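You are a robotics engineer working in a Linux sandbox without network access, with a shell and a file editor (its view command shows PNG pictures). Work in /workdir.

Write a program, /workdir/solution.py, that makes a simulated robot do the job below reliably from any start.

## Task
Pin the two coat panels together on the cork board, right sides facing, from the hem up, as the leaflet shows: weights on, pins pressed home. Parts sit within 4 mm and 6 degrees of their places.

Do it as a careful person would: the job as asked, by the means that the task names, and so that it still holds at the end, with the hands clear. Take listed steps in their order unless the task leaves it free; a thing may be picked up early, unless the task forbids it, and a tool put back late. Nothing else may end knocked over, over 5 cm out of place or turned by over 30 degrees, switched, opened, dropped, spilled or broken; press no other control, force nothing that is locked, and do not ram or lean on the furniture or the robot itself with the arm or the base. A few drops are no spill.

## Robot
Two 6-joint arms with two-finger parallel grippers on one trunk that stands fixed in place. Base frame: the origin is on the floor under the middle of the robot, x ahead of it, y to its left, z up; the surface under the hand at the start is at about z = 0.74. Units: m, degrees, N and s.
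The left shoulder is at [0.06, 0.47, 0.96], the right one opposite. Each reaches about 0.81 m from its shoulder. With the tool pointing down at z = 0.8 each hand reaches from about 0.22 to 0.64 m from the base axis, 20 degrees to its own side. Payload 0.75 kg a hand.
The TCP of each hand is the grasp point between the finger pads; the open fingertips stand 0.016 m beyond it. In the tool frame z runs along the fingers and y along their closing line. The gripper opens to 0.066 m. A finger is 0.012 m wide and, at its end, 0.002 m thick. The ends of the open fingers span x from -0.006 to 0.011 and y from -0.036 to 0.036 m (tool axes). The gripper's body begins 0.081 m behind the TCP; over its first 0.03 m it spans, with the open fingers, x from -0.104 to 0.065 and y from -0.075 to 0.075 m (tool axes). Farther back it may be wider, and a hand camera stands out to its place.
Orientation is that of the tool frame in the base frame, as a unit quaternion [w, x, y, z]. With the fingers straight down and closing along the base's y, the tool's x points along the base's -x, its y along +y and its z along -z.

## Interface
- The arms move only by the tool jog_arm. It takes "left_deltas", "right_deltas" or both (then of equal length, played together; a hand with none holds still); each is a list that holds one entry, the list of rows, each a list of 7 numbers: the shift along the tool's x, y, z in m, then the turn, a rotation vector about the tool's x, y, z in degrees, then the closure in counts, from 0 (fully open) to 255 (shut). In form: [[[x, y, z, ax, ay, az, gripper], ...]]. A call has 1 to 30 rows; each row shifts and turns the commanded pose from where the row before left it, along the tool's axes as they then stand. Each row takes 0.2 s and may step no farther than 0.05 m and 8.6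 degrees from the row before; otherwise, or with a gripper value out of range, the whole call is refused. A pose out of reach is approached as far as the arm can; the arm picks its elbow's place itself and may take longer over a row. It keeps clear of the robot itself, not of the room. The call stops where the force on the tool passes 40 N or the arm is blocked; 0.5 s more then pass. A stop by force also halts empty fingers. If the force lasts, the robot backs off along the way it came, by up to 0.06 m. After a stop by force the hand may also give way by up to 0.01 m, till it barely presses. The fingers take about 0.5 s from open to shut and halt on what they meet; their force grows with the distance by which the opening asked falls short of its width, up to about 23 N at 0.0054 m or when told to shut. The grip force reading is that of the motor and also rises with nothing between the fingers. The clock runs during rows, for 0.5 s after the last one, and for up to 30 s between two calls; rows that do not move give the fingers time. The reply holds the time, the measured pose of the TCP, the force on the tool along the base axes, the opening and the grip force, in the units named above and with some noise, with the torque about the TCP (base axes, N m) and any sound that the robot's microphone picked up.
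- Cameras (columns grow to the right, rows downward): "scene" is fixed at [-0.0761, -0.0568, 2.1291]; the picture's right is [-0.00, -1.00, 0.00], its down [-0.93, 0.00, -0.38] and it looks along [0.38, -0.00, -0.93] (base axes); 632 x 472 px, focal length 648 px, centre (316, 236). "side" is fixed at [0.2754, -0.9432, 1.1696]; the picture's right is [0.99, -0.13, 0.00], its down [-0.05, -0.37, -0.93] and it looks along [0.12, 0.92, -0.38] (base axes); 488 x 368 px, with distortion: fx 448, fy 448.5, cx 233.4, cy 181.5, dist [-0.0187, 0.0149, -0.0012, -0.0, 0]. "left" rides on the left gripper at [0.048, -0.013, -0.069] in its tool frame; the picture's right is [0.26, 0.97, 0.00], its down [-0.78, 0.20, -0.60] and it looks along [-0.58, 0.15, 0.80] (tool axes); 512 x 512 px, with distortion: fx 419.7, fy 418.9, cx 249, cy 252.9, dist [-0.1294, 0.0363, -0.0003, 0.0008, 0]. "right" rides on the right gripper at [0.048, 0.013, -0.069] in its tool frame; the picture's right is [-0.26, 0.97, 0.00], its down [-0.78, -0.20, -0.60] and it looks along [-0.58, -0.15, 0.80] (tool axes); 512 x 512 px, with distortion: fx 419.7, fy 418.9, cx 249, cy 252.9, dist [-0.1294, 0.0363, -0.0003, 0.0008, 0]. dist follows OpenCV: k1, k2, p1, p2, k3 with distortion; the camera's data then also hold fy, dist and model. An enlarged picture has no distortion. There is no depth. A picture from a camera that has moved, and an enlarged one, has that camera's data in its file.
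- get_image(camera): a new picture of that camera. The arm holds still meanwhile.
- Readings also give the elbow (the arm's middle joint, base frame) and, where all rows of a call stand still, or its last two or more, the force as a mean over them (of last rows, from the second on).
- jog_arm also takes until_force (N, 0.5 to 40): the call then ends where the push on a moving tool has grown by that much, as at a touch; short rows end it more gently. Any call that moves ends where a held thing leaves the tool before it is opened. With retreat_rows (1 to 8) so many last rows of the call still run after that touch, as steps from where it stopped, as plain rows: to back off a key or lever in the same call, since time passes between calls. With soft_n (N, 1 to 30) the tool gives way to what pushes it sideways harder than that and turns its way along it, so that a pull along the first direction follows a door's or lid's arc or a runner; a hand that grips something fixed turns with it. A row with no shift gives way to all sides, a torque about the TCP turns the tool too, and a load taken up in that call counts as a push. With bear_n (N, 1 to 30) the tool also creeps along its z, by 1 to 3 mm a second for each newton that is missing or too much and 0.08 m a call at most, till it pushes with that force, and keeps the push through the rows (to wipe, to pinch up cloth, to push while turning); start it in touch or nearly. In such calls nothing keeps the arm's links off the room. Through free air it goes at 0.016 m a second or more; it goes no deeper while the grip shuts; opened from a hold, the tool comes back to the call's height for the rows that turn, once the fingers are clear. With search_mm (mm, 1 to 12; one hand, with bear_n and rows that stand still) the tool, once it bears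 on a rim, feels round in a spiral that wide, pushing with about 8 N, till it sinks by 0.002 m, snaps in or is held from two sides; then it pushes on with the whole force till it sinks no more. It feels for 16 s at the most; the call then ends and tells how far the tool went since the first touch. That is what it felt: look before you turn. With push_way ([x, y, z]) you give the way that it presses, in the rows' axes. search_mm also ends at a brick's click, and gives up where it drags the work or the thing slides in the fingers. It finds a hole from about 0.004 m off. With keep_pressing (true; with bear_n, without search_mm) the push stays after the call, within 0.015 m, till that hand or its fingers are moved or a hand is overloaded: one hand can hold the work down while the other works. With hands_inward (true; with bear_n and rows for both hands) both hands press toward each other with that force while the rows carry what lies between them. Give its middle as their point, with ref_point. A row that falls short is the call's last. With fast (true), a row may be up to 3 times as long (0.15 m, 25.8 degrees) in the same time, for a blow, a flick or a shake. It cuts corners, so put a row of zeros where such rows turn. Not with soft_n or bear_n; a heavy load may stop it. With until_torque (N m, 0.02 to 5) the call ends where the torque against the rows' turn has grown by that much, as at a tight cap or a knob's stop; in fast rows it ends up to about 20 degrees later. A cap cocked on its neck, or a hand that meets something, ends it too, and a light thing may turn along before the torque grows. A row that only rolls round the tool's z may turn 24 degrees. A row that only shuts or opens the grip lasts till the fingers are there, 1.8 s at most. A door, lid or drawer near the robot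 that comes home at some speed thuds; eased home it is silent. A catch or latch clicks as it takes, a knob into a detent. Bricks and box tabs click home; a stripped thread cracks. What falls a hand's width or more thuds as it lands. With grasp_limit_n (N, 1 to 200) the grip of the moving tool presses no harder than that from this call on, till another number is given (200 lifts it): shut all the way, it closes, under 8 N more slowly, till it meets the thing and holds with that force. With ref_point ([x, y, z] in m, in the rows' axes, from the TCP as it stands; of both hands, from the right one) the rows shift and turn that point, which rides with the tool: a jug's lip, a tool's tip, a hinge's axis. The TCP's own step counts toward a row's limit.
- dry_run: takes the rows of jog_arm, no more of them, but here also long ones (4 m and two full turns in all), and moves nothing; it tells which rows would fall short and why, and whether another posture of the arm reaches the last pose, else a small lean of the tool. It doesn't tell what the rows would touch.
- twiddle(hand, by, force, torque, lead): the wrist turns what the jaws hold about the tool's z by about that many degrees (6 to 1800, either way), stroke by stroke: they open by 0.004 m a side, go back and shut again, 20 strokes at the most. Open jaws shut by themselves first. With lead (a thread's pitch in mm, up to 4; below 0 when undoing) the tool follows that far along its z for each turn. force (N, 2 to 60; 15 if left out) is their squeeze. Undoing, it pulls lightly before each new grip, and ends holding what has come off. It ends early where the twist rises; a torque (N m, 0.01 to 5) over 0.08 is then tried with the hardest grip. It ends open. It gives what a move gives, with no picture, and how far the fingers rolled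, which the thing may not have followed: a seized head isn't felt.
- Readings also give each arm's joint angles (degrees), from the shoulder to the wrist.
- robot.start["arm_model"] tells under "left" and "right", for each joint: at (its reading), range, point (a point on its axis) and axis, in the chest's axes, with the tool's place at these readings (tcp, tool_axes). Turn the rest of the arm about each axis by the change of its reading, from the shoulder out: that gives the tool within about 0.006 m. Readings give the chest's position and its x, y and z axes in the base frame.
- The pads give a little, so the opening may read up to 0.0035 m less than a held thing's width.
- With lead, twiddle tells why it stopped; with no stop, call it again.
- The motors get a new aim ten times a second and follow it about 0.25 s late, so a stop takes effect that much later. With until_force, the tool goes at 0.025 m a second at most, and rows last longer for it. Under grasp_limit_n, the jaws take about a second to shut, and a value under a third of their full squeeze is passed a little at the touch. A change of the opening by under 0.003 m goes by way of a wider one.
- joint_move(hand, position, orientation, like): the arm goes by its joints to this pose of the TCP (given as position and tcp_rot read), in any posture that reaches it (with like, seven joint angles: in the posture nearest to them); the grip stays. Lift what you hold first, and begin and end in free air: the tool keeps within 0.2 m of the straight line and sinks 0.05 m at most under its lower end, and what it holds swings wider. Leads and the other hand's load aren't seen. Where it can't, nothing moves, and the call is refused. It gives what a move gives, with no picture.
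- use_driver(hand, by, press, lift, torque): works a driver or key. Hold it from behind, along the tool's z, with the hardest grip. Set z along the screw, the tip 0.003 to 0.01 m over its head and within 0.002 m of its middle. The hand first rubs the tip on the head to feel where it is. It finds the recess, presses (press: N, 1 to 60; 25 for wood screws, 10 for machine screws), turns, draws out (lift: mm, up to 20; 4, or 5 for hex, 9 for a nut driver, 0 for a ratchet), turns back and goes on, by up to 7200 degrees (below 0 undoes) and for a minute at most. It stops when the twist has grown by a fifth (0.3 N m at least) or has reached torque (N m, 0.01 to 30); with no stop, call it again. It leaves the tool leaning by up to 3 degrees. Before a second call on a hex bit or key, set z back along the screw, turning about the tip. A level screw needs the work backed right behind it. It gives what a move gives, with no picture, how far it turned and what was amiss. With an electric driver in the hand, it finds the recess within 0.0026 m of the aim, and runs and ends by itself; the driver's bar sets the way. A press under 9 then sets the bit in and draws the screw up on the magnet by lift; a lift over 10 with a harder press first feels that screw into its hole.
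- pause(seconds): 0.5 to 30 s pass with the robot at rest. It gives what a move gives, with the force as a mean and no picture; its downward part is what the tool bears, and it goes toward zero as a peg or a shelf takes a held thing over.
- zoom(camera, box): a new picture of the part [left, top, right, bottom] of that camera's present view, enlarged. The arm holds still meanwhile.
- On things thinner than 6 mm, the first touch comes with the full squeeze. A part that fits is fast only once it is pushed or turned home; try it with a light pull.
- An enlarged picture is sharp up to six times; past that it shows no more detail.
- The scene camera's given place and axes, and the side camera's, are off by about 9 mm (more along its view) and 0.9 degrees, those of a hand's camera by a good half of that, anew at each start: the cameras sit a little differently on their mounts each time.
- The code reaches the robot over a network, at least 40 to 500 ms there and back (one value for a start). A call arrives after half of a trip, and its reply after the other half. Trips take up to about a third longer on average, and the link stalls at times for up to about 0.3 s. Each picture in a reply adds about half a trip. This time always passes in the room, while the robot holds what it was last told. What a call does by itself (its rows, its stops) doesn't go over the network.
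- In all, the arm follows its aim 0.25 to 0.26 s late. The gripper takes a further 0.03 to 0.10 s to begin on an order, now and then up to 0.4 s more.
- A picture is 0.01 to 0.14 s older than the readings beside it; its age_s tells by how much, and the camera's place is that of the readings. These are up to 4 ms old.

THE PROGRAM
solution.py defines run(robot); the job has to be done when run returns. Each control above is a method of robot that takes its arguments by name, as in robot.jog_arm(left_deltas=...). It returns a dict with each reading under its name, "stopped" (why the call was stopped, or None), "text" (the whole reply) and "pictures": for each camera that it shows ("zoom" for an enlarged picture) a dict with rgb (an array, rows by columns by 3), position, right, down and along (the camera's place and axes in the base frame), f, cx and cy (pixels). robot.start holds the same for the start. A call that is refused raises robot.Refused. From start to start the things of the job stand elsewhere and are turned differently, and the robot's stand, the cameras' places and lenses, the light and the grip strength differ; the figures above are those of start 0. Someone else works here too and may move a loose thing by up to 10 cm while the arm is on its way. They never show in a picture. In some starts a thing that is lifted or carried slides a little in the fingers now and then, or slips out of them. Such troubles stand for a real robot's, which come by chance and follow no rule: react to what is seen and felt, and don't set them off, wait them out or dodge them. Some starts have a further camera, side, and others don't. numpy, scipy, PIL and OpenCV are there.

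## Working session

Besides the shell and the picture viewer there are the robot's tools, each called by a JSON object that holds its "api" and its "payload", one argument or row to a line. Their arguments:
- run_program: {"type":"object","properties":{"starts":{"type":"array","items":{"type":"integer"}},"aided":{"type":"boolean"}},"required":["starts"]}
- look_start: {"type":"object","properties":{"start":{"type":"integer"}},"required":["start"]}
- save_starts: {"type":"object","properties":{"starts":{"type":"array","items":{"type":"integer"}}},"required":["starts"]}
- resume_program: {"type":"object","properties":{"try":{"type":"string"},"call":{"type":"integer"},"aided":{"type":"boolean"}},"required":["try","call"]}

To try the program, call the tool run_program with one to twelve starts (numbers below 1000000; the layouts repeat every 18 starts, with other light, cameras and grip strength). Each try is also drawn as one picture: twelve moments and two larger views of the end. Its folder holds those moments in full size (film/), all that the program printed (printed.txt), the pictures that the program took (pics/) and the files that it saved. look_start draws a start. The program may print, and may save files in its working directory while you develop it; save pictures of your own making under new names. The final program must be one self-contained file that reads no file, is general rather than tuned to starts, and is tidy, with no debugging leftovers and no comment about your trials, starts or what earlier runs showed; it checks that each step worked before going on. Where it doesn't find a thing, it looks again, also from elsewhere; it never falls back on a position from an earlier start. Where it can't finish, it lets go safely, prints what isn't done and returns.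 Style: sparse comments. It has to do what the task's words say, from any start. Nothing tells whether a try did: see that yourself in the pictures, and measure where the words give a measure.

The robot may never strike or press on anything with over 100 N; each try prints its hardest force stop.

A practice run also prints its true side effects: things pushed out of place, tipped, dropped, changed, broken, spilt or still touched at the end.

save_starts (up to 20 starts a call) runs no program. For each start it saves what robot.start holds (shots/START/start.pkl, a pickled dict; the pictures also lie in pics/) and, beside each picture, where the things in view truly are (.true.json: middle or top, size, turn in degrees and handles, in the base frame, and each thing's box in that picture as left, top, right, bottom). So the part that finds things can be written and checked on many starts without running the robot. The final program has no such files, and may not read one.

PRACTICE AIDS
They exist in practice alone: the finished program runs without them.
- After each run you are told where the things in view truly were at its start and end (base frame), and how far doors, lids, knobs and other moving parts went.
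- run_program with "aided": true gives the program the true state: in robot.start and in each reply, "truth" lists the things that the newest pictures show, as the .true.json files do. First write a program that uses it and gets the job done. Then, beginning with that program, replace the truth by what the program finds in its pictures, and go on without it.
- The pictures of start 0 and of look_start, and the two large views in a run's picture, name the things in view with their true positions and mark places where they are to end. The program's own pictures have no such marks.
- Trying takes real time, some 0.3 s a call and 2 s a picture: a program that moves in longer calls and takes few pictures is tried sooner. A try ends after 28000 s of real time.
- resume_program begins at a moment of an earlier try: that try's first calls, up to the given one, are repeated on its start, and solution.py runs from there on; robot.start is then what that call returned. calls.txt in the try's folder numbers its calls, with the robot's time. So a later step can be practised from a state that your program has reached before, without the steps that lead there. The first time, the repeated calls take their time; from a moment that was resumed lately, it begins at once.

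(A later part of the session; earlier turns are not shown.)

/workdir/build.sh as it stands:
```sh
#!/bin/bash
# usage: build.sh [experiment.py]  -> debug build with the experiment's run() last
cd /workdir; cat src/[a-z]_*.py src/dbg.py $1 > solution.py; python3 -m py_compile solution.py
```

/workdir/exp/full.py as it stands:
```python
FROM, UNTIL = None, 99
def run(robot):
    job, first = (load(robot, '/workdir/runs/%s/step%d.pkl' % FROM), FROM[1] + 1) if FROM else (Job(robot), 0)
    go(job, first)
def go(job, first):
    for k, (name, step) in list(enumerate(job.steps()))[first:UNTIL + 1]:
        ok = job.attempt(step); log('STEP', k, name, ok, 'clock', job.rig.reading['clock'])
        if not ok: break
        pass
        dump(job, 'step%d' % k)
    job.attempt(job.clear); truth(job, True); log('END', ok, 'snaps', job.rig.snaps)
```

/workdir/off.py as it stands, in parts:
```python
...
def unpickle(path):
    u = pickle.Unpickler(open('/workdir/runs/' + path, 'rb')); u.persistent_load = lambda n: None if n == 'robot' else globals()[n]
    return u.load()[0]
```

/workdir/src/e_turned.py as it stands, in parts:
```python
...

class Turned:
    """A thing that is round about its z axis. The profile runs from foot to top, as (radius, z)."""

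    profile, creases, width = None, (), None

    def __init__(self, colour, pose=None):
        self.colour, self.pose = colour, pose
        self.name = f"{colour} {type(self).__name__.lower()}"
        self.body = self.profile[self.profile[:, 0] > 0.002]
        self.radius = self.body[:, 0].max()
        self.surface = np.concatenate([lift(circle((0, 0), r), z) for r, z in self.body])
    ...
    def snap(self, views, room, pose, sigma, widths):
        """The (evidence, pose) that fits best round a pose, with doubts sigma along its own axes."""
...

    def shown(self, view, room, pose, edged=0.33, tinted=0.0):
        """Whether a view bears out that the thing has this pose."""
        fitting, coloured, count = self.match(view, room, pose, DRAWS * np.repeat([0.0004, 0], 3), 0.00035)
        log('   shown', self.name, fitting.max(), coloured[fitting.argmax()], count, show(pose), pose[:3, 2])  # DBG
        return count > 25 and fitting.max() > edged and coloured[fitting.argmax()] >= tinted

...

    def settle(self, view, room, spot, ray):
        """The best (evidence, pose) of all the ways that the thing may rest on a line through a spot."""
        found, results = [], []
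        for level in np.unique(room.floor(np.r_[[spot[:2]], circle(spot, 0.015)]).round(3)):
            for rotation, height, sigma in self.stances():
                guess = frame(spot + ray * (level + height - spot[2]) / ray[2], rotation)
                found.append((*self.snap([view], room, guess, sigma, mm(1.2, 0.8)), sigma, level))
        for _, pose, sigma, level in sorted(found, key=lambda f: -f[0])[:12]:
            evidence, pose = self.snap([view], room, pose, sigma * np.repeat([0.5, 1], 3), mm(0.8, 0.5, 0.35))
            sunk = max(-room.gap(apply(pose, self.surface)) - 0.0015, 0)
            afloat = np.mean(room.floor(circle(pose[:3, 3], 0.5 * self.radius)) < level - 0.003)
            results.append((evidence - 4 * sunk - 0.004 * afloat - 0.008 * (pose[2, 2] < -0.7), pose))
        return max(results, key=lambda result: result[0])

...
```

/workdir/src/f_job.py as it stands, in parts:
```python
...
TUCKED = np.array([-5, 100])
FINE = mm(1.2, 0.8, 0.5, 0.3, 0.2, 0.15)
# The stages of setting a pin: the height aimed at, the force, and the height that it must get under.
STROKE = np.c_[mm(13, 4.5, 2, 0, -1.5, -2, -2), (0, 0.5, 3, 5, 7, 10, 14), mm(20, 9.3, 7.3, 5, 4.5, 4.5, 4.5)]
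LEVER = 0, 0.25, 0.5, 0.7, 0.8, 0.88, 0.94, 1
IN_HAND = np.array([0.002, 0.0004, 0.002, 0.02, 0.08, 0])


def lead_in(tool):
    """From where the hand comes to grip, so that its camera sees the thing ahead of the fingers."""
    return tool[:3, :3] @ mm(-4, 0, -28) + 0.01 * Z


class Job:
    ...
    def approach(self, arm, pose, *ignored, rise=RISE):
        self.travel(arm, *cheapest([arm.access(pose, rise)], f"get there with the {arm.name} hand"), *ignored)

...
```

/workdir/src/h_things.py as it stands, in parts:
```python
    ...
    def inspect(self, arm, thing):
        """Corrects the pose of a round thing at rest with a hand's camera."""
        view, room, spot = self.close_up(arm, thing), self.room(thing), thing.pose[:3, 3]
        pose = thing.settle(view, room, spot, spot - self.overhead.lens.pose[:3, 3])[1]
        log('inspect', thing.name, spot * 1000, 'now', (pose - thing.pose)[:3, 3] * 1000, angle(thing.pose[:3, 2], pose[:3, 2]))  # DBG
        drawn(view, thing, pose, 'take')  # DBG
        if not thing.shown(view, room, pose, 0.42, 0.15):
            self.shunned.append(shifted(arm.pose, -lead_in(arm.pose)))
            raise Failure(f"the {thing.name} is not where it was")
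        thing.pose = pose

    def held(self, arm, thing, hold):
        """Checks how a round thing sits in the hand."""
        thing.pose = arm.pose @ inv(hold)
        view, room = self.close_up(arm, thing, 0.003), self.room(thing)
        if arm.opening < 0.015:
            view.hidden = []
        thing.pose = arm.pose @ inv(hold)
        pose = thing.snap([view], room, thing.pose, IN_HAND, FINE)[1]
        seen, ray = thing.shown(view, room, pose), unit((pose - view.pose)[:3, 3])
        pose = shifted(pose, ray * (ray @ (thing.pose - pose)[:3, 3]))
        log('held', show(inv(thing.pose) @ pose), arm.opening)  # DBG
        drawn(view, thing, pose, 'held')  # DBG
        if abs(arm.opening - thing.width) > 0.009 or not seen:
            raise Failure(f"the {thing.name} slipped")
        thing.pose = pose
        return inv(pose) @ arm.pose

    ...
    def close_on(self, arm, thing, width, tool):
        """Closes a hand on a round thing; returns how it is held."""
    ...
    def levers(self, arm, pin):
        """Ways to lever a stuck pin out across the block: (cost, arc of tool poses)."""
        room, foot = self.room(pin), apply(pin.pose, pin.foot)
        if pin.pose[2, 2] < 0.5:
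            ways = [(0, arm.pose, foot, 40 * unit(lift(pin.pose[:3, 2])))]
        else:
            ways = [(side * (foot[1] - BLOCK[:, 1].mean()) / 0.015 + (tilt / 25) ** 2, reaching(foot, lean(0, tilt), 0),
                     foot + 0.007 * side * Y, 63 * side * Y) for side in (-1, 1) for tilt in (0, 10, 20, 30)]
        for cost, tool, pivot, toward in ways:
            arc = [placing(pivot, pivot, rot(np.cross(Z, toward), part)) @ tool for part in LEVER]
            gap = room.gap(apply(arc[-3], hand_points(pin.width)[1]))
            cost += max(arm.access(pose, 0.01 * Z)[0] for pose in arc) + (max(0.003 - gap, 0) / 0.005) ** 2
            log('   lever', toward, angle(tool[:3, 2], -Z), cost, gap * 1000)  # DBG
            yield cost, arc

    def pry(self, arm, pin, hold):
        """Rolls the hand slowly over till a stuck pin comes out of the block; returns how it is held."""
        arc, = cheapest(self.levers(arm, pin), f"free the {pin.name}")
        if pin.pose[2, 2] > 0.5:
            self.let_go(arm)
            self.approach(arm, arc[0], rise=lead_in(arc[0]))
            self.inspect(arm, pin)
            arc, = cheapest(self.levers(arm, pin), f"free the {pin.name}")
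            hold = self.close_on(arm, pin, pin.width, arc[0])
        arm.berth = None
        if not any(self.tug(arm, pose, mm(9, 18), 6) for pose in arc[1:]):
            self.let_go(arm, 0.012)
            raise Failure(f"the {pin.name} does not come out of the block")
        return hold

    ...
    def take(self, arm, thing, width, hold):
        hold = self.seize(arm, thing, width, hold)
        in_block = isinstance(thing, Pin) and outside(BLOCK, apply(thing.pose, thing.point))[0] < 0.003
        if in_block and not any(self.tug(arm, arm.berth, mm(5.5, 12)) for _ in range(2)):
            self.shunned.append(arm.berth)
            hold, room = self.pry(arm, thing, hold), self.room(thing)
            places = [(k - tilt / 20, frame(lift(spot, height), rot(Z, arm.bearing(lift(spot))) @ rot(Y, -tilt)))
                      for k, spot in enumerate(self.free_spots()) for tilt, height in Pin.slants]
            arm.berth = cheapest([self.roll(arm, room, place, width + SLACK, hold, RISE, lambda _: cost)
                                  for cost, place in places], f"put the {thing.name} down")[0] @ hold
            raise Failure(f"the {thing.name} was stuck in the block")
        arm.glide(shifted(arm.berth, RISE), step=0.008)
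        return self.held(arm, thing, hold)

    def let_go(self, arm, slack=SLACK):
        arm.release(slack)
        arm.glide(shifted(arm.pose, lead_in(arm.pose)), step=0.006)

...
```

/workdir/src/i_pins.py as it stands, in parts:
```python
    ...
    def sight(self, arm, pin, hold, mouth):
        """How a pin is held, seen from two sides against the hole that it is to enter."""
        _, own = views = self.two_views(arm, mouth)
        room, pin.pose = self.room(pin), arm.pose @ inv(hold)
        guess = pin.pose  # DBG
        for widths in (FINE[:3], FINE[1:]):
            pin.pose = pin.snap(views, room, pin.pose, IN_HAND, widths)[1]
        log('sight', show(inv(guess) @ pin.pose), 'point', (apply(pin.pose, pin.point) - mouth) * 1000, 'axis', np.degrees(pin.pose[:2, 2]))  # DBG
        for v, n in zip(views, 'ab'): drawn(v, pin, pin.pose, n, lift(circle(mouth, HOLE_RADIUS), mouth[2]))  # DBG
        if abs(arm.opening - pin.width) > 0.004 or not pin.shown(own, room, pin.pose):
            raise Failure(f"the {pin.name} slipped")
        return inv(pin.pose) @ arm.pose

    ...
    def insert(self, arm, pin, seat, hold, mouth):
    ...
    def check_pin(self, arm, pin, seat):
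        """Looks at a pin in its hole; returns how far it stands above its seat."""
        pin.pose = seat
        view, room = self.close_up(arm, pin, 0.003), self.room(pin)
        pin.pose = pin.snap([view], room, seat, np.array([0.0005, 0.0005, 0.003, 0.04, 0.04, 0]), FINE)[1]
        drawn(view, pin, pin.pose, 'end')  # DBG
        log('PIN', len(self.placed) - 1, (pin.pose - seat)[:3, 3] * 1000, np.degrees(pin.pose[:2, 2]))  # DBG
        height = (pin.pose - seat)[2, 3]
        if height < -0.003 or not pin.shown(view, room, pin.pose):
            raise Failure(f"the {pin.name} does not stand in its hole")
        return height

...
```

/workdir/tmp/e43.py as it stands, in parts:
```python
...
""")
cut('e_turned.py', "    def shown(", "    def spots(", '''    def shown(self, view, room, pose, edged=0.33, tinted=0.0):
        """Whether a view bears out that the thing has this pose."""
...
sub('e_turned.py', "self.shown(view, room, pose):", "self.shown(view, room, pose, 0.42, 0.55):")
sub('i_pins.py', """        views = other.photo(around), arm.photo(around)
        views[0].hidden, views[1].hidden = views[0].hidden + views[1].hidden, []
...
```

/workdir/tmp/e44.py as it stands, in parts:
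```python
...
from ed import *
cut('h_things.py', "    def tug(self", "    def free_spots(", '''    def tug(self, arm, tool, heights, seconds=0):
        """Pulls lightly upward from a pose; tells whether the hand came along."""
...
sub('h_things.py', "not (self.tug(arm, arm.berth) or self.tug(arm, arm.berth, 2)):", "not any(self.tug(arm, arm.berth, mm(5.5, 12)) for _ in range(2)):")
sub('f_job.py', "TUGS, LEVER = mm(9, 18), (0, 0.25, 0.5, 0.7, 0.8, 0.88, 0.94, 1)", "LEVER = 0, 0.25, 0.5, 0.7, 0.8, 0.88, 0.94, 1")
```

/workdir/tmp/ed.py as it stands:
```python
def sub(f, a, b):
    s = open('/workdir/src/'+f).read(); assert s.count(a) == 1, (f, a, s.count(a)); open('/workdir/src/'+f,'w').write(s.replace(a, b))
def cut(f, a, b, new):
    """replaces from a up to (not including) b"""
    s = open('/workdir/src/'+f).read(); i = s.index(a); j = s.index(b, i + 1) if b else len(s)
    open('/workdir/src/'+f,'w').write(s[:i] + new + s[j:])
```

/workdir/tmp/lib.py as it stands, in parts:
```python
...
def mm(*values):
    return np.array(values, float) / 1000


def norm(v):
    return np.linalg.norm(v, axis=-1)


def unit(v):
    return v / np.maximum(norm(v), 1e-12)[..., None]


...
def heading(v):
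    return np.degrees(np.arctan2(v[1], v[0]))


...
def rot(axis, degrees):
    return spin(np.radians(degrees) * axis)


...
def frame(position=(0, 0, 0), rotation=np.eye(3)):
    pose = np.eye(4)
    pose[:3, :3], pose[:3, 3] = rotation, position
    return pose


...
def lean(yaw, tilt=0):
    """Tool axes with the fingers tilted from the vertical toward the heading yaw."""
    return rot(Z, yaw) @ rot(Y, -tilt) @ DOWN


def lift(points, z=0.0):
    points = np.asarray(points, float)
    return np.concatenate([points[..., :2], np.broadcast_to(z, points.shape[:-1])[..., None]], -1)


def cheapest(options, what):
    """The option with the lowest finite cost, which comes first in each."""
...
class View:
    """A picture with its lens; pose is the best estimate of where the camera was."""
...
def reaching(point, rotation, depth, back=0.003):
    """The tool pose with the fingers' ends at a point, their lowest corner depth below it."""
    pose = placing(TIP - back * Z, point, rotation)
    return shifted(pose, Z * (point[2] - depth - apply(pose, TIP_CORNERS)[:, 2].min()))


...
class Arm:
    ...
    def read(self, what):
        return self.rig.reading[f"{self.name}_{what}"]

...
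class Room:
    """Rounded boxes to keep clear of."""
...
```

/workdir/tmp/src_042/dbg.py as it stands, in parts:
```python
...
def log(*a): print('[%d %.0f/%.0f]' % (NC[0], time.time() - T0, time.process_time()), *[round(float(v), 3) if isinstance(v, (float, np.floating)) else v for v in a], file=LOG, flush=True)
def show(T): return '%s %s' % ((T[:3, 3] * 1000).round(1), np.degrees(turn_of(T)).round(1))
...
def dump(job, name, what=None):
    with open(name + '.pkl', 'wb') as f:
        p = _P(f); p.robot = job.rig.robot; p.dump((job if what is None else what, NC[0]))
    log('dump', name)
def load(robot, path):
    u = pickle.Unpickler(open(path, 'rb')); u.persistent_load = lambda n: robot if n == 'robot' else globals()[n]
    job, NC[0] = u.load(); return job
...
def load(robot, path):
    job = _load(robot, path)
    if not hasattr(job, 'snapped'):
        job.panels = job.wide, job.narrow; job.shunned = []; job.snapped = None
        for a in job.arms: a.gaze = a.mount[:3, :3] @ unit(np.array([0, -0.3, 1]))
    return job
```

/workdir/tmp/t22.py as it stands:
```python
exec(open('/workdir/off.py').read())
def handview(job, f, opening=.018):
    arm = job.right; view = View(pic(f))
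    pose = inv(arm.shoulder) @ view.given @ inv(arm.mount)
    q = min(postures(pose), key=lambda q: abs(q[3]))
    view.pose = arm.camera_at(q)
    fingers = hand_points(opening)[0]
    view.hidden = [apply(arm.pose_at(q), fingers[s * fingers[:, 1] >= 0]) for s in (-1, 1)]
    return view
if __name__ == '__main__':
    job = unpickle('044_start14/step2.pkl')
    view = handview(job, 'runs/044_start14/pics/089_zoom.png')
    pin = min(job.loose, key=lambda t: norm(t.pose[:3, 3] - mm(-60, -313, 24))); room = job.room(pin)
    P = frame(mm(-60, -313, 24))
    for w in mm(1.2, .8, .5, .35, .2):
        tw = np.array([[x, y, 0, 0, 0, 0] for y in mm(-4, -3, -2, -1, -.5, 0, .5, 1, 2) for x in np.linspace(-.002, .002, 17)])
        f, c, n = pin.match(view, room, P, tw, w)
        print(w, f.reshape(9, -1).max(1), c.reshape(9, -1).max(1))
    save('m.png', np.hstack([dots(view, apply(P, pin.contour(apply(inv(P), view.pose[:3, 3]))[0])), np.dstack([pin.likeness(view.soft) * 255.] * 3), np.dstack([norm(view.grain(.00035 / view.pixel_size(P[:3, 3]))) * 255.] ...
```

View /workdir/tmp/m.png

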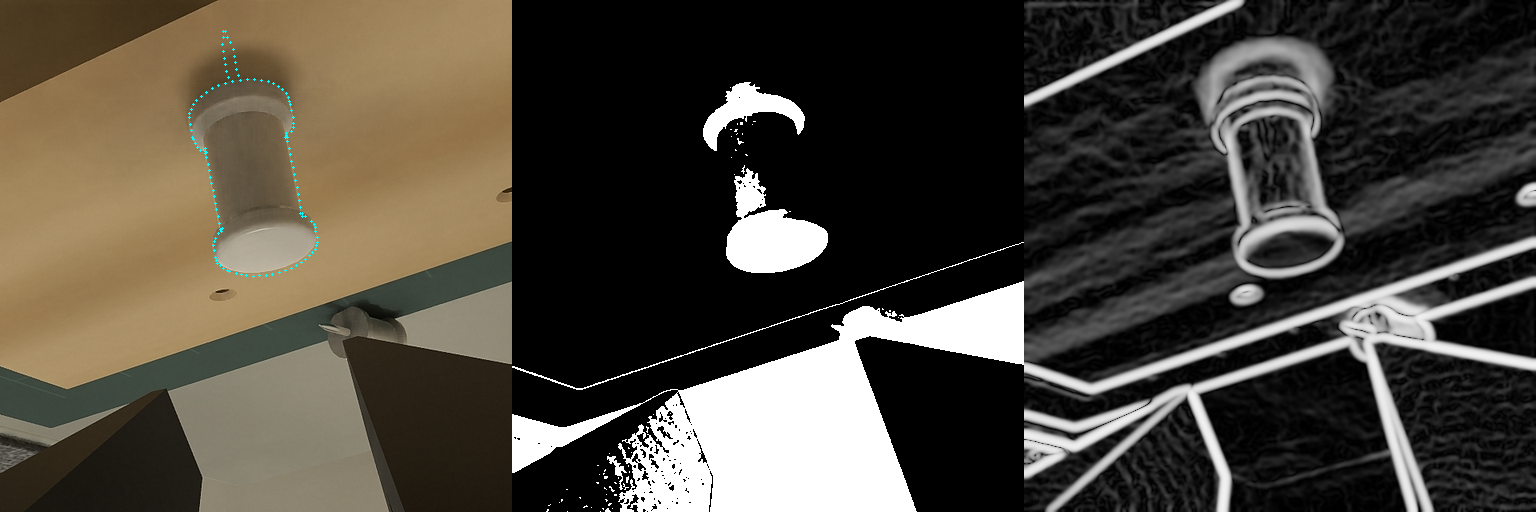

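```bash
cd /workdir && cat > tmp/e45.py <<'EOF'
import sys; sys.path.insert(0, '/workdir/tmp')
from ed import *
sub('e_turned.py', "def settle(self, view, room, spot, ray):", "def settle(self, view, room, spot, ray, widths=ROUGH):")
sub('e_turned.py', "guess, sigma, mm(1.2, 0.8))", "guess, sigma, widths[:2])")
sub('e_turned.py', "3), mm(0.8, 0.5, 0.35))", "3), widths[1:])")
sub('e_turned.py', "\n\nclass Turned:", """ROUGH, SHARP, FINE = mm(1.2, 0.8, 0.5, 0.35), mm(0.5, 0.4, 0.35, 0.35), mm(0.35, 0.25, 0.2, 0.15)
IN_HAND = np.array([0.002, 0.0004, 0.002, 0.02, 0.08, 0])
IN_HOLE = np.array([0.0005, 0.0005, 0.003, 0.04, 0.04, 0])


class Turned:""")
sub('f_job.py', "FINE = mm(1.2, 0.8, 0.5, 0.3, 0.2, 0.15)\n", "")
sub('f_job.py', "IN_HAND = np.array([0.002, 0.0004, 0.002, 0.02, 0.08, 0])\n", "")
sub('e_turned.py', "    def shown(", '''    def refine(self, views, room, pose, sigma, tilts=(0,)):
        """The pose that fits best, searched for from several beginnings."""
        starts = [(self.snap(views, room, pose @ frame(rotation=rot(Y, tilt)), sigma, widths), tilt)
                  for tilt in tilts for widths in (ROUGH, SHARP)]
        log('   starts', np.array([s[0][0] for s in starts]) * 1000)  # DBG
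        (_, pose), _ = max(starts, key=lambda start: start[0][0] - 0.0003 * abs(start[1]))
        return self.snap(views, room, pose, np.minimum(sigma, np.repeat([0.0007, 0.04], 3)), FINE)[1]

    def shown(''')
sub('h_things.py', """        pose = thing.settle(view, room, spot, spot - self.overhead.lens.pose[:3, 3])[1]
""", """        _, pose = max((thing.settle(view, room, spot, spot - self.overhead.lens.pose[:3, 3], widths)
                       for widths in (ROUGH, SHARP)), key=lambda found: found[0])
""")
sub('h_things.py', "thing.shown(view, room, pose, 0.42, 0.15)", "thing.shown(view, room, pose, 0.38, 0.15)")
sub('h_things.py', "        pose = thing.snap([view], room, thing.pose, IN_HAND, FINE)[1]\n", "        case('held', [view], room, thing)  # DBG\n        pose = thing.refine([view], room, thing.pose, IN_HAND, (0, -14, 14))\n")
sub('h_things.py', "        _, pose = max((thing.settle", "        case('inspect', [view], room, thing)  # DBG\n        _, pose = max((thing.settle")
sub('i_pins.py', """        for widths in (FINE[:3], FINE[1:]):
            pin.pose = pin.snap(views, room, pin.pose, IN_HAND, widths)[1]
""", """        case('sight', views, room, pin)  # DBG
        pin.pose = pin.refine(views, room, pin.pose, IN_HAND, (0, -8, 8))
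""")
sub('i_pins.py', "        pin.pose = pin.snap([view], room, seat, np.array([0.0005, 0.0005, 0.003, 0.04, 0.04, 0]), FINE)[1]\n", "        case('check', [view], room, pin)  # DBG\n        pin.pose = pin.refine([view], room, seat, IN_HOLE)\n")
sub('h_things.py', """            ways = [(0, arm.pose, foot, 40 * unit(lift(pin.pose[:3, 2])))]
""", """            out = unit(lift(pin.pose[:3, 2]))
            ways = [(abs(tilt - 15) / 15, reaching(pin.pose[:3, 3], lean(heading(-out), tilt), 0.002), foot, 32 * out)
                    for tilt in (-5, 5, 15, 25)]
""")
cut('h_things.py', "    def pry(self", "        arm.berth = None\n", '''    def pry(self, arm, pin):
        """Grips a stuck pin anew and rolls the hand slowly over till it comes out; returns how it is held."""
        self.let_go(arm)
        arc, = cheapest(self.levers(arm, pin), f"free the {pin.name}")
        self.approach(arm, arc[0], rise=lead_in(arc[0]))
        self.inspect(arm, pin)
        arc, = cheapest(self.levers(arm, pin), f"free the {pin.name}")
        hold = self.close_on(arm, pin, pin.width, arc[0])
''')
sub('h_things.py', "self.pry(arm, thing, hold)", "self.pry(arm, thing)")
open('/workdir/src/dbg.py', 'a').write('''
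def case(name, views, room, thing):
    packed = [dict(rgb=v.rgb.astype(np.uint8), f=v.f, c=v.c, dist=v.dist, pose=v.pose, hidden=v.hidden) for v in views]
    pickle.dump((packed, room.__dict__, type(thing).__name__, thing.colour, thing.pose), open('c%03d_%s.pkl' % (NC[0], name), 'wb'))
''')
open('/workdir/off.py', 'a').write('''
def case(*a): pass
def uncase(path):
    packed, r, kind, colour, pose = pickle.load(open(path, 'rb')); views = []
    for d in packed:
        v = View(dict(rgb=d['rgb'], f=1, cx=0, cy=0, right=X, down=Y, along=Z, position=X)); d.pop('rgb'); v.__dict__.update(d); views.append(v)
    room = Room.__new__(Room); room.__dict__.update(r)
    return views, room, globals()[kind](colour, pose)
''')
EOF
python3 tmp/e45.py && cat > tmp/t23.py <<'EOF'
exec(open('/workdir/tmp/t22.py').read().split("if __name__")[0])
job = unpickle('044_start14/step2.pkl')
view = handview(job, 'runs/044_start14/pics/089_zoom.png')
pin = min(job.loose, key=lambda t: norm(t.pose[:3, 3] - mm(-60, -313, 24))); room = job.room(pin)
spot = pin.pose[:3, 3]
for w in (ROUGH, SHARP):
    e, p = pin.settle(view, room, spot, spot - job.overhead.lens.pose[:3, 3], w); print(e, show(p))
EOF
python3 tmp/t23.py; df -h /workdir | tail -1; du -sh runs
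```

```text
-0.007986847172124943 [ -60.9 -315.4   24. ] [-0.7 -0.   0. ]
0.00402757864837077 [ -60.  -312.7   24. ] [-1.4  0.4  0. ]
/dev/vda        252G  6.9G   75G   9% /
4.6G	runs
```

```bash
cd /workdir && ./build.sh exp/full.py
```

```text
(no output)
```

{"api": "run_program", "payload": {
  "starts": [37,39,46,51,40,44,47,48],
  "aided": true
}}

```text
start 37: the program ran to its end; ended at 1606 s after 718 calls; force stops 0; side effects: none; picture: runs/045_start37/film.png
truly, at the start (base frame, m): trial side panel middle [0.543, 0.276, 0.764], turned -90.0 degrees; trial front panel middle [0.543, -0.129, 0.764], turned 90.0 degrees; brass cloth weight middle [0.504, 0.384, 0.765], turned 87.0 degrees; brass cloth weight middle [0.642, 0.473, 0.765], turned -106.0 degrees; push pin middle [0.407, -0.273, 0.768], turned 72.0 degrees; push pin middle [0.464, -0.363, 0.754], turned -92.0 degrees; push pin middle [0.48, -0.252, 0.768], turned -90.0 degrees; push pin middle [0.478, -0.334, 0.754], turned -19.0 degrees; push pin middle [0.53, -0.253, 0.768], turned -90.0 degrees; push pin middle [0.574, -0.368, 0.754], turned 62.0 degrees; push pin middle [0.576, -0.281, 0.769], turned 73.0 degrees; push pin middle [0.655, -0.368, 0.754], turned 104.0 degrees; push pin middle [0.667, -0.263, 0.754], turned -91.0 degrees; pinning board middle [0.54, 0.06, 0.761], turned -90.0 degrees; seam kit board middle [0.54, 0.06, 0.752], turned -90.0 degrees
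truly, at the end (base frame, m): trial side panel middle [0.542, 0.061, 0.766], turned -90.0 degrees; trial front panel middle [0.542, 0.032, 0.768], turned -90.0 degrees; brass cloth weight middle [0.424, 0.086, 0.783], turned 53.0 degrees; brass cloth weight middle [0.488, 0.076, 0.783], turned -148.0 degrees; push pin middle [0.532, 0.028, 0.772], turned -47.0 degrees; push pin middle [0.502, 0.023, 0.773], turned 168.0 degrees; push pin middle [0.443, 0.014, 0.772], turned -52.0 degrees; push pin middle [0.473, 0.019, 0.772], turned 144.0 degrees; push pin middle [0.413, 0.01, 0.773], turned -60.0 degrees; push pin middle [0.592, 0.032, 0.772], turned 16.0 degrees; push pin middle [0.562, 0.032, 0.772], turned 44.0 degrees; push pin middle [0.621, 0.03, 0.772], turned 25.0 degrees; push pin middle [0.651, 0.034, 0.772], turned -43.0 degrees
Setback: the left hand missed the narrow panel.
Setback: the white pin was stuck in the block.
Setback: the white pin is not where it was.

start 39: the program ran to its end; ended at 2406 s after 1006 calls; force stops 0; side effects: seam pin on the floor; picture: runs/045_start39/film.png
truly, at the start (base frame, m): trial side panel middle [0.543, 0.226, 0.764], turned -90.0 degrees; trial front panel middle [0.543, -0.179, 0.764], turned 90.0 degrees; brass cloth weight middle [0.495, 0.41, 0.765], turned -112.0 degrees; brass cloth weight middle [0.568, 0.44, 0.765], turned 150.0 degrees; push pin middle [0.459, -0.273, 0.754], turned -109.0 degrees; push pin middle [0.455, -0.348, 0.768], turned -90.0 degrees; push pin middle [0.505, -0.252, 0.754], turned -113.0 degrees; push pin middle [0.526, -0.361, 0.768], turned -107.0 degrees; push pin middle [0.555, -0.266, 0.754], turned -137.0 degrees; push pin middle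 [0.555, -0.347, 0.768], turned -90.0 degrees; push pin middle [0.58, -0.302, 0.768], turned -90.0 degrees; push pin middle [0.678, -0.4, 0.754], turned -138.0 degrees; push pin middle [0.598, -0.248, 0.754], turned 92.0 degrees; pinning board middle [0.54, 0.01, 0.761], turned -90.0 degrees; seam kit board middle [0.54, 0.01, 0.752], turned -90.0 degrees
truly, at the end (base frame, m): trial side panel middle [0.54, 0.009, 0.766], turned -90.0 degrees; trial front panel middle [0.54, -0.02, 0.768], turned -90.0 degrees; brass cloth weight middle [0.487, 0.025, 0.783], turned -146.0 degrees; brass cloth weight middle [0.423, 0.035, 0.783], turned 103.0 degrees; push pin middle [0.53, -0.023, 0.772], turned -162.0 degrees; push pin middle [0.5, -0.028, 0.773], turned -42.0 degrees; push pin middle [0.56, -0.02, 0.772], turned 167.0 degrees; push pin middle [0.411, -0.042, 0.773], turned 146.0 degrees; push pin middle [0.471, -0.033, 0.773], turned -51.0 degrees; push pin middle [0.441, -0.038, 0.772], turned -46.0 degrees; push pin middle [0.59, -0.02, 0.772], turned 125.0 degrees; push pin middle [0.595, -0.249, 0.755], turned 91.0 degrees
Setback: the mat's grid is not clear.
Setback: the mat's grid is not clear.
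Setback: the mat's grid is not clear.
Setback: the mat's grid is not clear.
Setback: the weight is not on its ring.
Setback: the white pin was stuck in the block.
Setback: the white pin slipped.
Setback: the white pin slipped.
Setback: no white pin is in sight.
Setback: no white pin is in sight.
Setback: no white pin is in sight.
Setback: no white pin is in sight.
Setback: no white pin is in sight.
Setback: no white pin is in sight.
Setback: no white pin is in sight.

start 46: the program ran to its end; ended at 1461 s after 595 calls; force stops 0; side effects: none; picture: runs/045_start46/film.png
truly, at the start (base frame, m): trial side panel middle [0.493, 0.176, 0.764], turned -90.0 degrees; trial front panel middle [0.493, -0.229, 0.764], turned 90.0 degrees; brass cloth weight middle [0.451, 0.377, 0.765], turned 78.0 degrees; brass cloth weight middle [0.575, 0.283, 0.765], turned -176.0 degrees; push pin middle [0.373, -0.312, 0.754], turned -102.0 degrees; push pin middle [0.316, -0.383, 0.754], turned -131.0 degrees; push pin middle [0.434, -0.332, 0.763], turned 180.0 degrees; push pin middle [0.405, -0.472, 0.754], turned 60.0 degrees; push pin middle [0.48, -0.353, 0.768], turned -90.0 degrees; push pin middle [0.492, -0.495, 0.754], turned -1.0 degrees; push pin middle [0.53, -0.353, 0.768], turned -90.0 degrees; push pin middle [0.521, -0.471, 0.755], turned -69.0 degrees; push pin middle [0.602, -0.324, 0.754], turned -108.0 degrees; pinning board middle [0.49, -0.04, 0.761], turned -90.0 degrees; seam kit board middle [0.49, -0.04, 0.752], turned -90.0 degrees
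truly, at the end (base frame, m): trial side panel middle [0.493, -0.041, 0.766], turned -90.0 degrees; trial front panel middle [0.493, -0.07, 0.768], turned -90.0 degrees; brass cloth weight middle [0.437, -0.027, 0.783], turned 37.0 degrees; brass cloth weight middle [0.375, -0.017, 0.783], turned 159.0 degrees; push pin middle [0.373, -0.312, 0.754], turned -102.0 degrees; push pin middle [0.454, -0.079, 0.772], turned 16.0 degrees; push pin middle [0.434, -0.332, 0.759], turned 180.0 degrees; push pin middle [0.394, -0.088, 0.772], turned 130.0 degrees; push pin middle [0.365, -0.093, 0.773], turned -59.0 degrees; push pin middle [0.495, -0.498, 0.754], turned 1.0 degrees; push pin middle [0.424, -0.084, 0.772], turned -47.0 degrees; push pin middle [0.521, -0.471, 0.755], turned -69.0 degrees; push pin middle [0.483, -0.074, 0.772], turned 163.0 degrees
Setback: the right hand missed the white pin.
Setback: the white pin slipped.
Setback: the white pin slipped.
Setback: the white pin slipped.
Setback: the white pin slipped.
Setback: the white pin slipped.
Setback: the white pin slipped.

start 51: the program ran to its end; ended at 1673 s after 806 calls; force stops 0; side effects: none; picture: runs/045_start51/film.png
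truly, at the start (base frame, m): trial side panel middle [0.443, 0.126, 0.764], turned -90.0 degrees; trial front panel middle [0.443, -0.279, 0.764], turned 90.0 degrees; brass cloth weight middle [0.358, 0.28, 0.765], turned 141.0 degrees; brass cloth weight middle [0.54, 0.251, 0.765], turned 17.0 degrees; push pin middle [0.316, -0.347, 0.755], turned 59.0 degrees; push pin middle [0.355, -0.448, 0.768], turned -90.0 degrees; push pin middle [0.38, -0.403, 0.768], turned -90.0 degrees; push pin middle [0.422, -0.479, 0.755], turned 92.0 degrees; push pin middle [0.415, -0.355, 0.755], turned -40.0 degrees; push pin middle [0.455, -0.448, 0.768], turned -90.0 degrees; push pin middle [0.573, -0.405, 0.755], turned 66.0 degrees; push pin middle [0.565, -0.445, 0.755], turned -126.0 degrees; push pin middle [0.679, -0.36, 0.746], turned -1.0 degrees; pinning board middle [0.44, -0.09, 0.761], turned -90.0 degrees; seam kit board middle [0.44, -0.09, 0.752], turned -90.0 degrees
truly, at the end (base frame, m): trial side panel middle [0.443, -0.089, 0.766], turned -90.0 degrees; trial front panel middle [0.443, -0.119, 0.768], turned -90.0 degrees; brass cloth weight middle [0.388, -0.076, 0.783], turned 115.0 degrees; brass cloth weight middle [0.326, -0.067, 0.783], turned -22.0 degrees; push pin middle [0.314, -0.142, 0.773], turned 148.0 degrees; push pin middle [0.404, -0.128, 0.772], turned 89.0 degrees; push pin middle [0.374, -0.133, 0.772], turned 105.0 degrees; push pin middle [0.523, -0.121, 0.772], turned 116.0 degrees; push pin middle [0.552, -0.118, 0.772], turned 164.0 degrees; push pin middle [0.344, -0.138, 0.772], turned -165.0 degrees; push pin middle [0.463, -0.119, 0.773], turned 126.0 degrees; push pin middle [0.493, -0.119, 0.773], turned 158.0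 degrees; push pin middle [0.433, -0.123, 0.773], turned 39.0 degrees
Setback: there is no way to lay the wide panel down.
Setback: the white pin slipped.
Setback: the right hand missed the red pin.
Setback: the right hand missed the red pin.
Setback: the right hand missed the red pin.

start 40: the program ran to its end; ended at 1271 s after 571 calls; force stops 0; side effects: none; picture: runs/045_start40/film.png
truly, at the start (base frame, m): trial side panel middle [0.443, 0.176, 0.764], turned -90.0 degrees; trial front panel middle [0.443, -0.229, 0.764], turned 90.0 degrees; brass cloth weight middle [0.326, 0.38, 0.765], turned -171.0 degrees; brass cloth weight middle [0.514, 0.362, 0.765], turned -71.0 degrees; push pin middle [0.3, -0.337, 0.755], turned 174.0 degrees; push pin middle [0.349, -0.489, 0.745], turned 56.0 degrees; push pin middle [0.367, -0.319, 0.755], turned -115.0 degrees; push pin middle [0.423, -0.446, 0.755], turned 52.0 degrees; push pin middle [0.406, -0.3, 0.755], turned 154.0 degrees; push pin middle [0.471, -0.441, 0.755], turned -33.0 degrees; push pin middle [0.513, -0.306, 0.755], turned -25.0 degrees; push pin middle [0.508, -0.456, 0.755], turned -172.0 degrees; push pin middle [0.557, -0.367, 0.754], turned 2.0 degrees; pinning board middle [0.44, -0.04, 0.761], turned -90.0 degrees; seam kit board middle [0.44, -0.04, 0.752], turned -90.0 degrees; seam leaflet middle [0.774, -0.012, 0.873], turned -86.0 degrees
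truly, at the end (base frame, m): trial side panel middle [0.442, -0.038, 0.766], turned -90.0 degrees; trial front panel middle [0.442, -0.066, 0.768], turned -90.0 degrees; brass cloth weight middle [0.387, -0.023, 0.783], turned -106.0 degrees; brass cloth weight middle [0.325, -0.015, 0.783], turned -118.0 degrees; push pin middle [0.433, -0.071, 0.773], turned 102.0 degrees; push pin middle [0.463, -0.067, 0.772], turned -139.0 degrees; push pin middle [0.522, -0.07, 0.772], turned 143.0 degrees; push pin middle [0.344, -0.086, 0.772], turned 130.0 degrees; push pin middle [0.314, -0.09, 0.773], turned 136.0 degrees; push pin middle [0.403, -0.076, 0.772], turned 136.0 degrees; push pin middle [0.492, -0.067, 0.773], turned 160.0 degrees; push pin middle [0.373, -0.081, 0.772], turned 169.0 degrees; push pin middle [0.552, -0.066, 0.772], turned 108.0 degrees
Setback: the white pin does not stand in its hole.

start 44: the program ran to its end; ended at 1767 s after 828 calls; force stops 0; side effects: none; picture: runs/045_start44/film.png
truly, at the start (base frame, m): trial side panel middle [0.493, 0.226, 0.764], turned -90.0 degrees; trial front panel middle [0.493, -0.179, 0.764], turned 90.0 degrees; brass cloth weight middle [0.401, 0.347, 0.765], turned 125.0 degrees; brass cloth weight middle [0.513, 0.385, 0.765], turned 86.0 degrees; push pin middle [0.333, -0.3, 0.754], turned -126.0 degrees; push pin middle [0.404, -0.428, 0.754], turned 109.0 degrees; push pin middle [0.405, -0.271, 0.754], turned -98.0 degrees; push pin middle [0.451, -0.449, 0.745], turned 141.0 degrees; push pin middle [0.446, -0.266, 0.754], turned -120.0 degrees; push pin middle [0.509, -0.42, 0.754], turned -126.0 degrees; push pin middle [0.509, -0.26, 0.755], turned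 -169.0 degrees; push pin middle [0.545, -0.41, 0.754], turned 146.0 degrees; push pin middle [0.634, -0.278, 0.754], turned -39.0 degrees; pinning board middle [0.49, 0.01, 0.761], turned -90.0 degrees; seam kit board middle [0.49, 0.01, 0.752], turned -90.0 degrees
truly, at the end (base frame, m): trial side panel middle [0.493, 0.011, 0.766], turned -90.0 degrees; trial front panel middle [0.493, -0.018, 0.768], turned -90.0 degrees; brass cloth weight middle [0.438, 0.026, 0.783], turned 17.0 degrees; brass cloth weight middle [0.374, 0.035, 0.783], turned 45.0 degrees; push pin middle [0.602, -0.017, 0.773], turned 167.0 degrees; push pin middle [0.394, -0.037, 0.772], turned 138.0 degrees; push pin middle [0.543, -0.018, 0.772], turned -159.0 degrees; push pin middle [0.513, -0.018, 0.772], turned 50.0 degrees; push pin middle [0.364, -0.041, 0.772], turned 157.0 degrees; push pin middle [0.454, -0.027, 0.773], turned 171.0 degrees; push pin middle [0.424, -0.032, 0.773], turned 169.0 degrees; push pin middle [0.572, -0.02, 0.772], turned 125.0 degrees; push pin middle [0.483, -0.022, 0.772], turned -164.0 degrees
Setback: the pin does not go into its hole.
Setback: the white pin slipped.
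Setback: the white pin slipped.
Setback: there is no way to set the white pin.

start 47: the program ran to its end; ended at 1045 s after 546 calls; force stops 0; side effects: none; picture: runs/045_start47/film.png
truly, at the start (base frame, m): trial side panel middle [0.543, 0.276, 0.764], turned -90.0 degrees; trial front panel middle [0.543, -0.129, 0.764], turned 90.0 degrees; brass cloth weight middle [0.43, 0.411, 0.765], turned -96.0 degrees; brass cloth weight middle [0.595, 0.515, 0.761], turned 50.0 degrees; push pin middle [0.368, -0.217, 0.754], turned -88.0 degrees; push pin middle [0.476, -0.348, 0.754], turned 131.0 degrees; push pin middle [0.456, -0.199, 0.754], turned -137.0 degrees; push pin middle [0.505, -0.298, 0.768], turned -90.0 degrees; push pin middle [0.496, -0.203, 0.754], turned -72.0 degrees; push pin middle [0.527, -0.325, 0.754], turned 63.0 degrees; push pin middle [0.592, -0.221, 0.754], turned 121.0 degrees; push pin middle [0.596, -0.361, 0.754], turned -176.0 degrees; push pin middle [0.675, -0.231, 0.754], turned -91.0 degrees; pinning board middle [0.54, 0.06, 0.761], turned -90.0 degrees; seam kit board middle [0.54, 0.06, 0.752], turned -90.0 degrees
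truly, at the end (base frame, m): trial side panel middle [0.542, 0.061, 0.766], turned -90.0 degrees; trial front panel middle [0.542, 0.032, 0.768], turned -90.0 degrees; brass cloth weight middle [0.426, 0.085, 0.783], turned -135.0 degrees; brass cloth weight middle [0.488, 0.076, 0.783], turned 6.0 degrees; push pin middle [0.651, 0.033, 0.772], turned 28.0 degrees; push pin middle [0.503, 0.023, 0.772], turned 135.0 degrees; push pin middle [0.473, 0.018, 0.772], turned 164.0 degrees; push pin middle [0.443, 0.014, 0.772], turned -46.0 degrees; push pin middle [0.413, 0.009, 0.772], turned 158.0 degrees; push pin middle [0.592, 0.032, 0.772], turned 95.0 degrees; push pin middle [0.622, 0.029, 0.772], turned 120.0 degrees; push pin middle [0.562, 0.032, 0.772], turned 160.0 degrees; push pin middle [0.532, 0.028, 0.772], turned 164.0 degrees
Setback: the weight is not on its ring.

start 48: the program ran to its end; ended at 1430 s after 719 calls; force stops 0; side effects: none; picture: runs/045_start48/film.png
truly, at the start (base frame, m): trial side panel middle [0.443, 0.176, 0.764], turned -90.0 degrees; trial front panel middle [0.443, -0.229, 0.764], turned 90.0 degrees; brass cloth weight middle [0.369, 0.411, 0.762], turned -138.0 degrees; brass cloth weight middle [0.479, 0.418, 0.76], turned 115.0 degrees; push pin middle [0.301, -0.339, 0.754], turned 5.0 degrees; push pin middle [0.389, -0.324, 0.754], turned -89.0 degrees; push pin middle [0.426, -0.38, 0.769], turned -116.0 degrees; push pin middle [0.45, -0.286, 0.754], turned 96.0 degrees; push pin middle [0.455, -0.398, 0.768], turned -90.0 degrees; push pin middle [0.569, -0.286, 0.754], turned -123.0 degrees; push pin middle [0.55, -0.452, 0.754], turned 63.0 degrees; push pin middle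 [0.61, -0.319, 0.755], turned 25.0 degrees; pinning board middle [0.44, -0.04, 0.761], turned -90.0 degrees; seam kit board middle [0.44, -0.04, 0.752], turned -90.0 degrees; seam leaflet middle [0.765, -0.148, 0.873], turned -91.0 degrees
truly, at the end (base frame, m): trial side panel middle [0.44, -0.04, 0.766], turned -90.0 degrees; trial front panel middle [0.44, -0.069, 0.768], turned -90.0 degrees; brass cloth weight middle [0.386, -0.024, 0.783], turned 79.0 degrees; brass cloth weight middle [0.321, -0.015, 0.783], turned -29.0 degrees; push pin middle [0.549, -0.068, 0.772], turned 138.0 degrees; push pin middle [0.341, -0.087, 0.772], turned 165.0 degrees; push pin middle [0.519, -0.072, 0.772], turned -178.0 degrees; push pin middle [0.49, -0.069, 0.772], turned 125.0 degrees; push pin middle [0.311, -0.091, 0.772], turned 126.0 degrees; push pin middle [0.371, -0.082, 0.772], turned -173.0 degrees; push pin middle [0.4, -0.078, 0.773], turned 165.0 degrees; push pin middle [0.46, -0.069, 0.773], turned 136.0 degrees; push pin middle [0.43, -0.073, 0.772], turned 136.0 degrees
Setback: the weight is not on its ring.
Setback: the white pin was stuck in the block.
```

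```bash
cd /workdir; ./S 045
```

```text
== 045_start37
[149 416/60] FAILURE the left hand missed the narrow panel
[335 1203/127] FAILURE the white pin was stuck in the block
[488 2201/189] FAILURE the white pin is not where it was
[699 3264/290] END True snaps 9
0:13@99 1:34@164 2:55@206 3:76@246 4:229@730 5:246@776 6:264@819 7:297@941 8:389@1447 9:420@1629 10:455@1914 11:484@2181 12:532@2475 13:579@2734 14:628@2985 15:679@3210 16:694@3249 17:694@3249 18:694@3249
[699 3264/290] TRUTH side [2 1 14] 0/0 front [2 -28 16] 0/0 b[-1 1 31]/0 b[0 0 31]/0 p[-1 -1 20]/0 p[-1 0 21]/0 p[-1 0 20]/0 p[-1 1 20]/0 p[-1 1 21]/0 p[-1 0 20]/0 p[-1 0 20]/0 p[-1 0 20]/1 p[-1 0 20]/1
== 045_start39
[13 28/5] FAILURE the mat's grid is not clear
[25 59/9] FAILURE the mat's grid is not clear
[37 84/13] FAILURE the mat's grid is not clear
[49 102/17] FAILURE the mat's grid is not clear
[246 691/91] FAILURE the weight is not on its ring
[376 1301/144] STOPPED jog_arm stopped in row 13 (right hand): the held thing left the tool; the commanded
[379 1313/146] FAILURE the white pin was stuck in the block
[406 1378/173] FAILURE the white pin slipped
[438 1465/197] FAILURE the white pin slipped
[663 2575/351] FAILURE no white pin is in sight
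[718 2798/469] FAILURE no white pin is in sight
[773 2989/578] FAILURE no white pin is in sight
[828 3166/679] FAILURE no white pin is in sight
[883 3376/798] FAILURE no white pin is in sight
[938 3584/919] FAILURE no white pin is in sight
[993 3751/1012] FAILURE no white pin is in sight
[999 3759/1013] END False snaps 7
0:61@161 1:81@221 2:101@257 3:145@359 4:212@596 5:228@637 6:279@796 7:313@913 8:345@1060 9:488@1625 10:518@1754 11:552@1957 12:583@2143 13:620@2398 14:994@3753
[999 3759/1013] TRUTH side [0 -1 14] 0/0 front [0 -30 16] 0/0 b[-1 -1 31]/0 b[-2 0 31]/0 p[-3 -2 20]/0 p[-3 -1 21]/0 p[-3 -2 20]/0 p[-3 -1 21]/0 p[-3 -1 21]/0 p[-3 -2 20]/0 p[-3 -2 20]/1 p[55 -259 3]/90
== 045_start40
[322 1110/124] FAILURE the white pin does not stand in its hole
[553 2445/227] END True snaps 9
0:15@100 1:36@172 2:61@227 3:94@298 4:151@456 5:167@505 6:184@556 7:223@680 8:255@825 9:290@987 10:339@1143 11:366@1312 12:396@1522 13:429@1768 14:475@2125 15:531@2388 16:548@2431 17:548@2431 18:548@2431
[553 2445/227] TRUTH side [2 2 14] 0/0 front [2 -26 16] 0/0 b[-1 1 31]/0 b[0 0 31]/0 p[0 1 21]/0 p[0 1 20]/0 p[0 0 20]/1 p[0 0 20]/0 p[0 1 21]/0 p[0 1 20]/0 p[-1 1 21]/0 p[-1 1 20]/0 p[0 0 20]/1
== 045_start44
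[387 1918/129] FAILURE the pin does not go into its hole
[498 2496/188] FAILURE the white pin slipped
[541 2636/220] FAILURE the white pin slipped
[609 2909/259] FAILURE there is no way to set the white pin
[812 3815/338] END True snaps 9
0:14@108 1:35@176 2:60@230 3:89@290 4:133@433 5:150@485 6:168@532 7:230@879 8:293@1263 9:326@1410 10:448@2250 11:477@2431 12:596@2869 13:687@3360 14:741@3596 15:792@3773 16:808@3804 17:808@3804 18:808@3804
[812 3815/338] TRUTH side [3 1 14] 0/0 front [3 -28 16] 0/0 b[0 0 31]/0 b[-1 0 31]/0 p[0 -1 21]/1 p[0 -1 20]/0 p[0 0 20]/0 p[0 0 20]/0 p[0 0 20]/0 p[1 0 21]/0 p[0 0 21]/0 p[0 0 20]/1 p[0 -1 20]/0
== 045_start46
[403 1812/139] FAILURE the right hand missed the white pin
[426 1915/170] FAILURE the white pin slipped
[455 2020/204] FAILURE the white pin slipped
[485 2112/232] FAILURE the white pin slipped
[515 2195/258] FAILURE the white pin slipped
[544 2299/290] FAILURE the white pin slipped
[574 2382/315] FAILURE the white pin slipped
[587 2407/315] END False snaps 5
0:12@110 1:32@184 2:52@234 3:99@359 4:180@692 5:200@738 6:217@789 7:253@941 8:287@1098 9:318@1230 10:348@1464 11:383@1720 12:575@2384
[587 2407/315] TRUTH side [3 -1 14] 0/0 front [3 -30 16] 0/0 b[-1 -3 31]/0 b[0 -2 31]/0 p[-117 -272 2]/90 p[1 -2 20]/0 p[-56 -292 7]/90 p[0 -2 20]/0 p[1 -2 21]/0 p[5 -458 2]/180 p[0 -2 20]/0 p[31 -431 3]/90 p[0 -2 20]/0
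== 045_start47
[145 411/71] FAILURE the weight is not on its ring
[534 2357/213] END True snaps 9
0:14@101 1:35@166 2:56@209 3:77@251 4:111@328 5:127@364 6:177@490 7:208@599 8:240@708 9:273@893 10:304@1064 11:334@1258 12:370@1459 13:418@1760 14:470@2100 15:517@2308 16:531@2344 17:531@2344 18:531@2344
[534 2357/213] TRUTH side [2 1 14] 0/0 front [2 -28 16] 0/0 b[1 0 31]/0 b[0 0 31]/0 p[-1 -1 20]/0 p[0 0 20]/0 p[-1 0 20]/0 p[-1 0 20]/0 p[-1 0 20]/0 p[-1 0 20]/0 p[0 -1 20]/1 p[-1 0 20]/0 p[-1 -1 20]/0
== 045_start48
[169 511/68] FAILURE the weight is not on its ring
[339 1234/152] FAILURE the white pin was stuck in the block
[697 2764/303] END True snaps 9
0:15@98 1:36@166 2:58@215 3:91@281 4:152@475 5:203@604 6:237@675 7:272@786 8:307@967 9:394@1412 10:424@1534 11:475@1710 12:518@1881 13:568@2137 14:622@2468 15:677@2716 16:693@2751 17:693@2751 18:693@2751
[697 2764/303] TRUTH side [0 0 14] 0/0 front [0 -29 16] 0/0 b[-2 0 31]/0 b[-4 0 31]/0 p[-3 -2 20]/0 p[-3 -1 20]/0 p[-3 -2 20]/0 p[-3 -1 20]/0 p[-3 0 20]/0 p[-3 0 20]/0 p[-3 -1 21]/0 p[-3 -1 21]/0 p[-3 -1 20]/0
== 045_start51
[62 227/47] FAILURE there is no way to lay the wide panel down
[357 1472/281] FAILURE the white pin slipped
[470 2111/333] FAILURE the right hand missed the red pin
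[491 2196/358] FAILURE the right hand missed the red pin
[513 2295/391] FAILURE the right hand missed the red pin
[788 3315/524] END True snaps 9
0:13@101 1:33@167 2:55@215 3:116@341 4:227@1005 5:243@1044 6:261@1084 7:296@1229 8:332@1374 9:424@1853 10:461@2074 11:575@2500 12:619@2682 13:669@2887 14:718@3071 15:771@3276 16:786@3304 17:786@3304 18:786@3304
[788 3315/524] TRUTH side [3 1 14] 0/0 front [3 -29 16] 0/0 b[0 -2 31]/0 b[1 -2 31]/0 p[0 -1 21]/0 p[1 -1 20]/0 p[0 -1 20]/0 p[1 -1 20]/1 p[0 -2 20]/0 p[0 -2 20]/0 p[0 -1 21]/0 p[0 -1 21]/0 p[0 -1 21]/0
```

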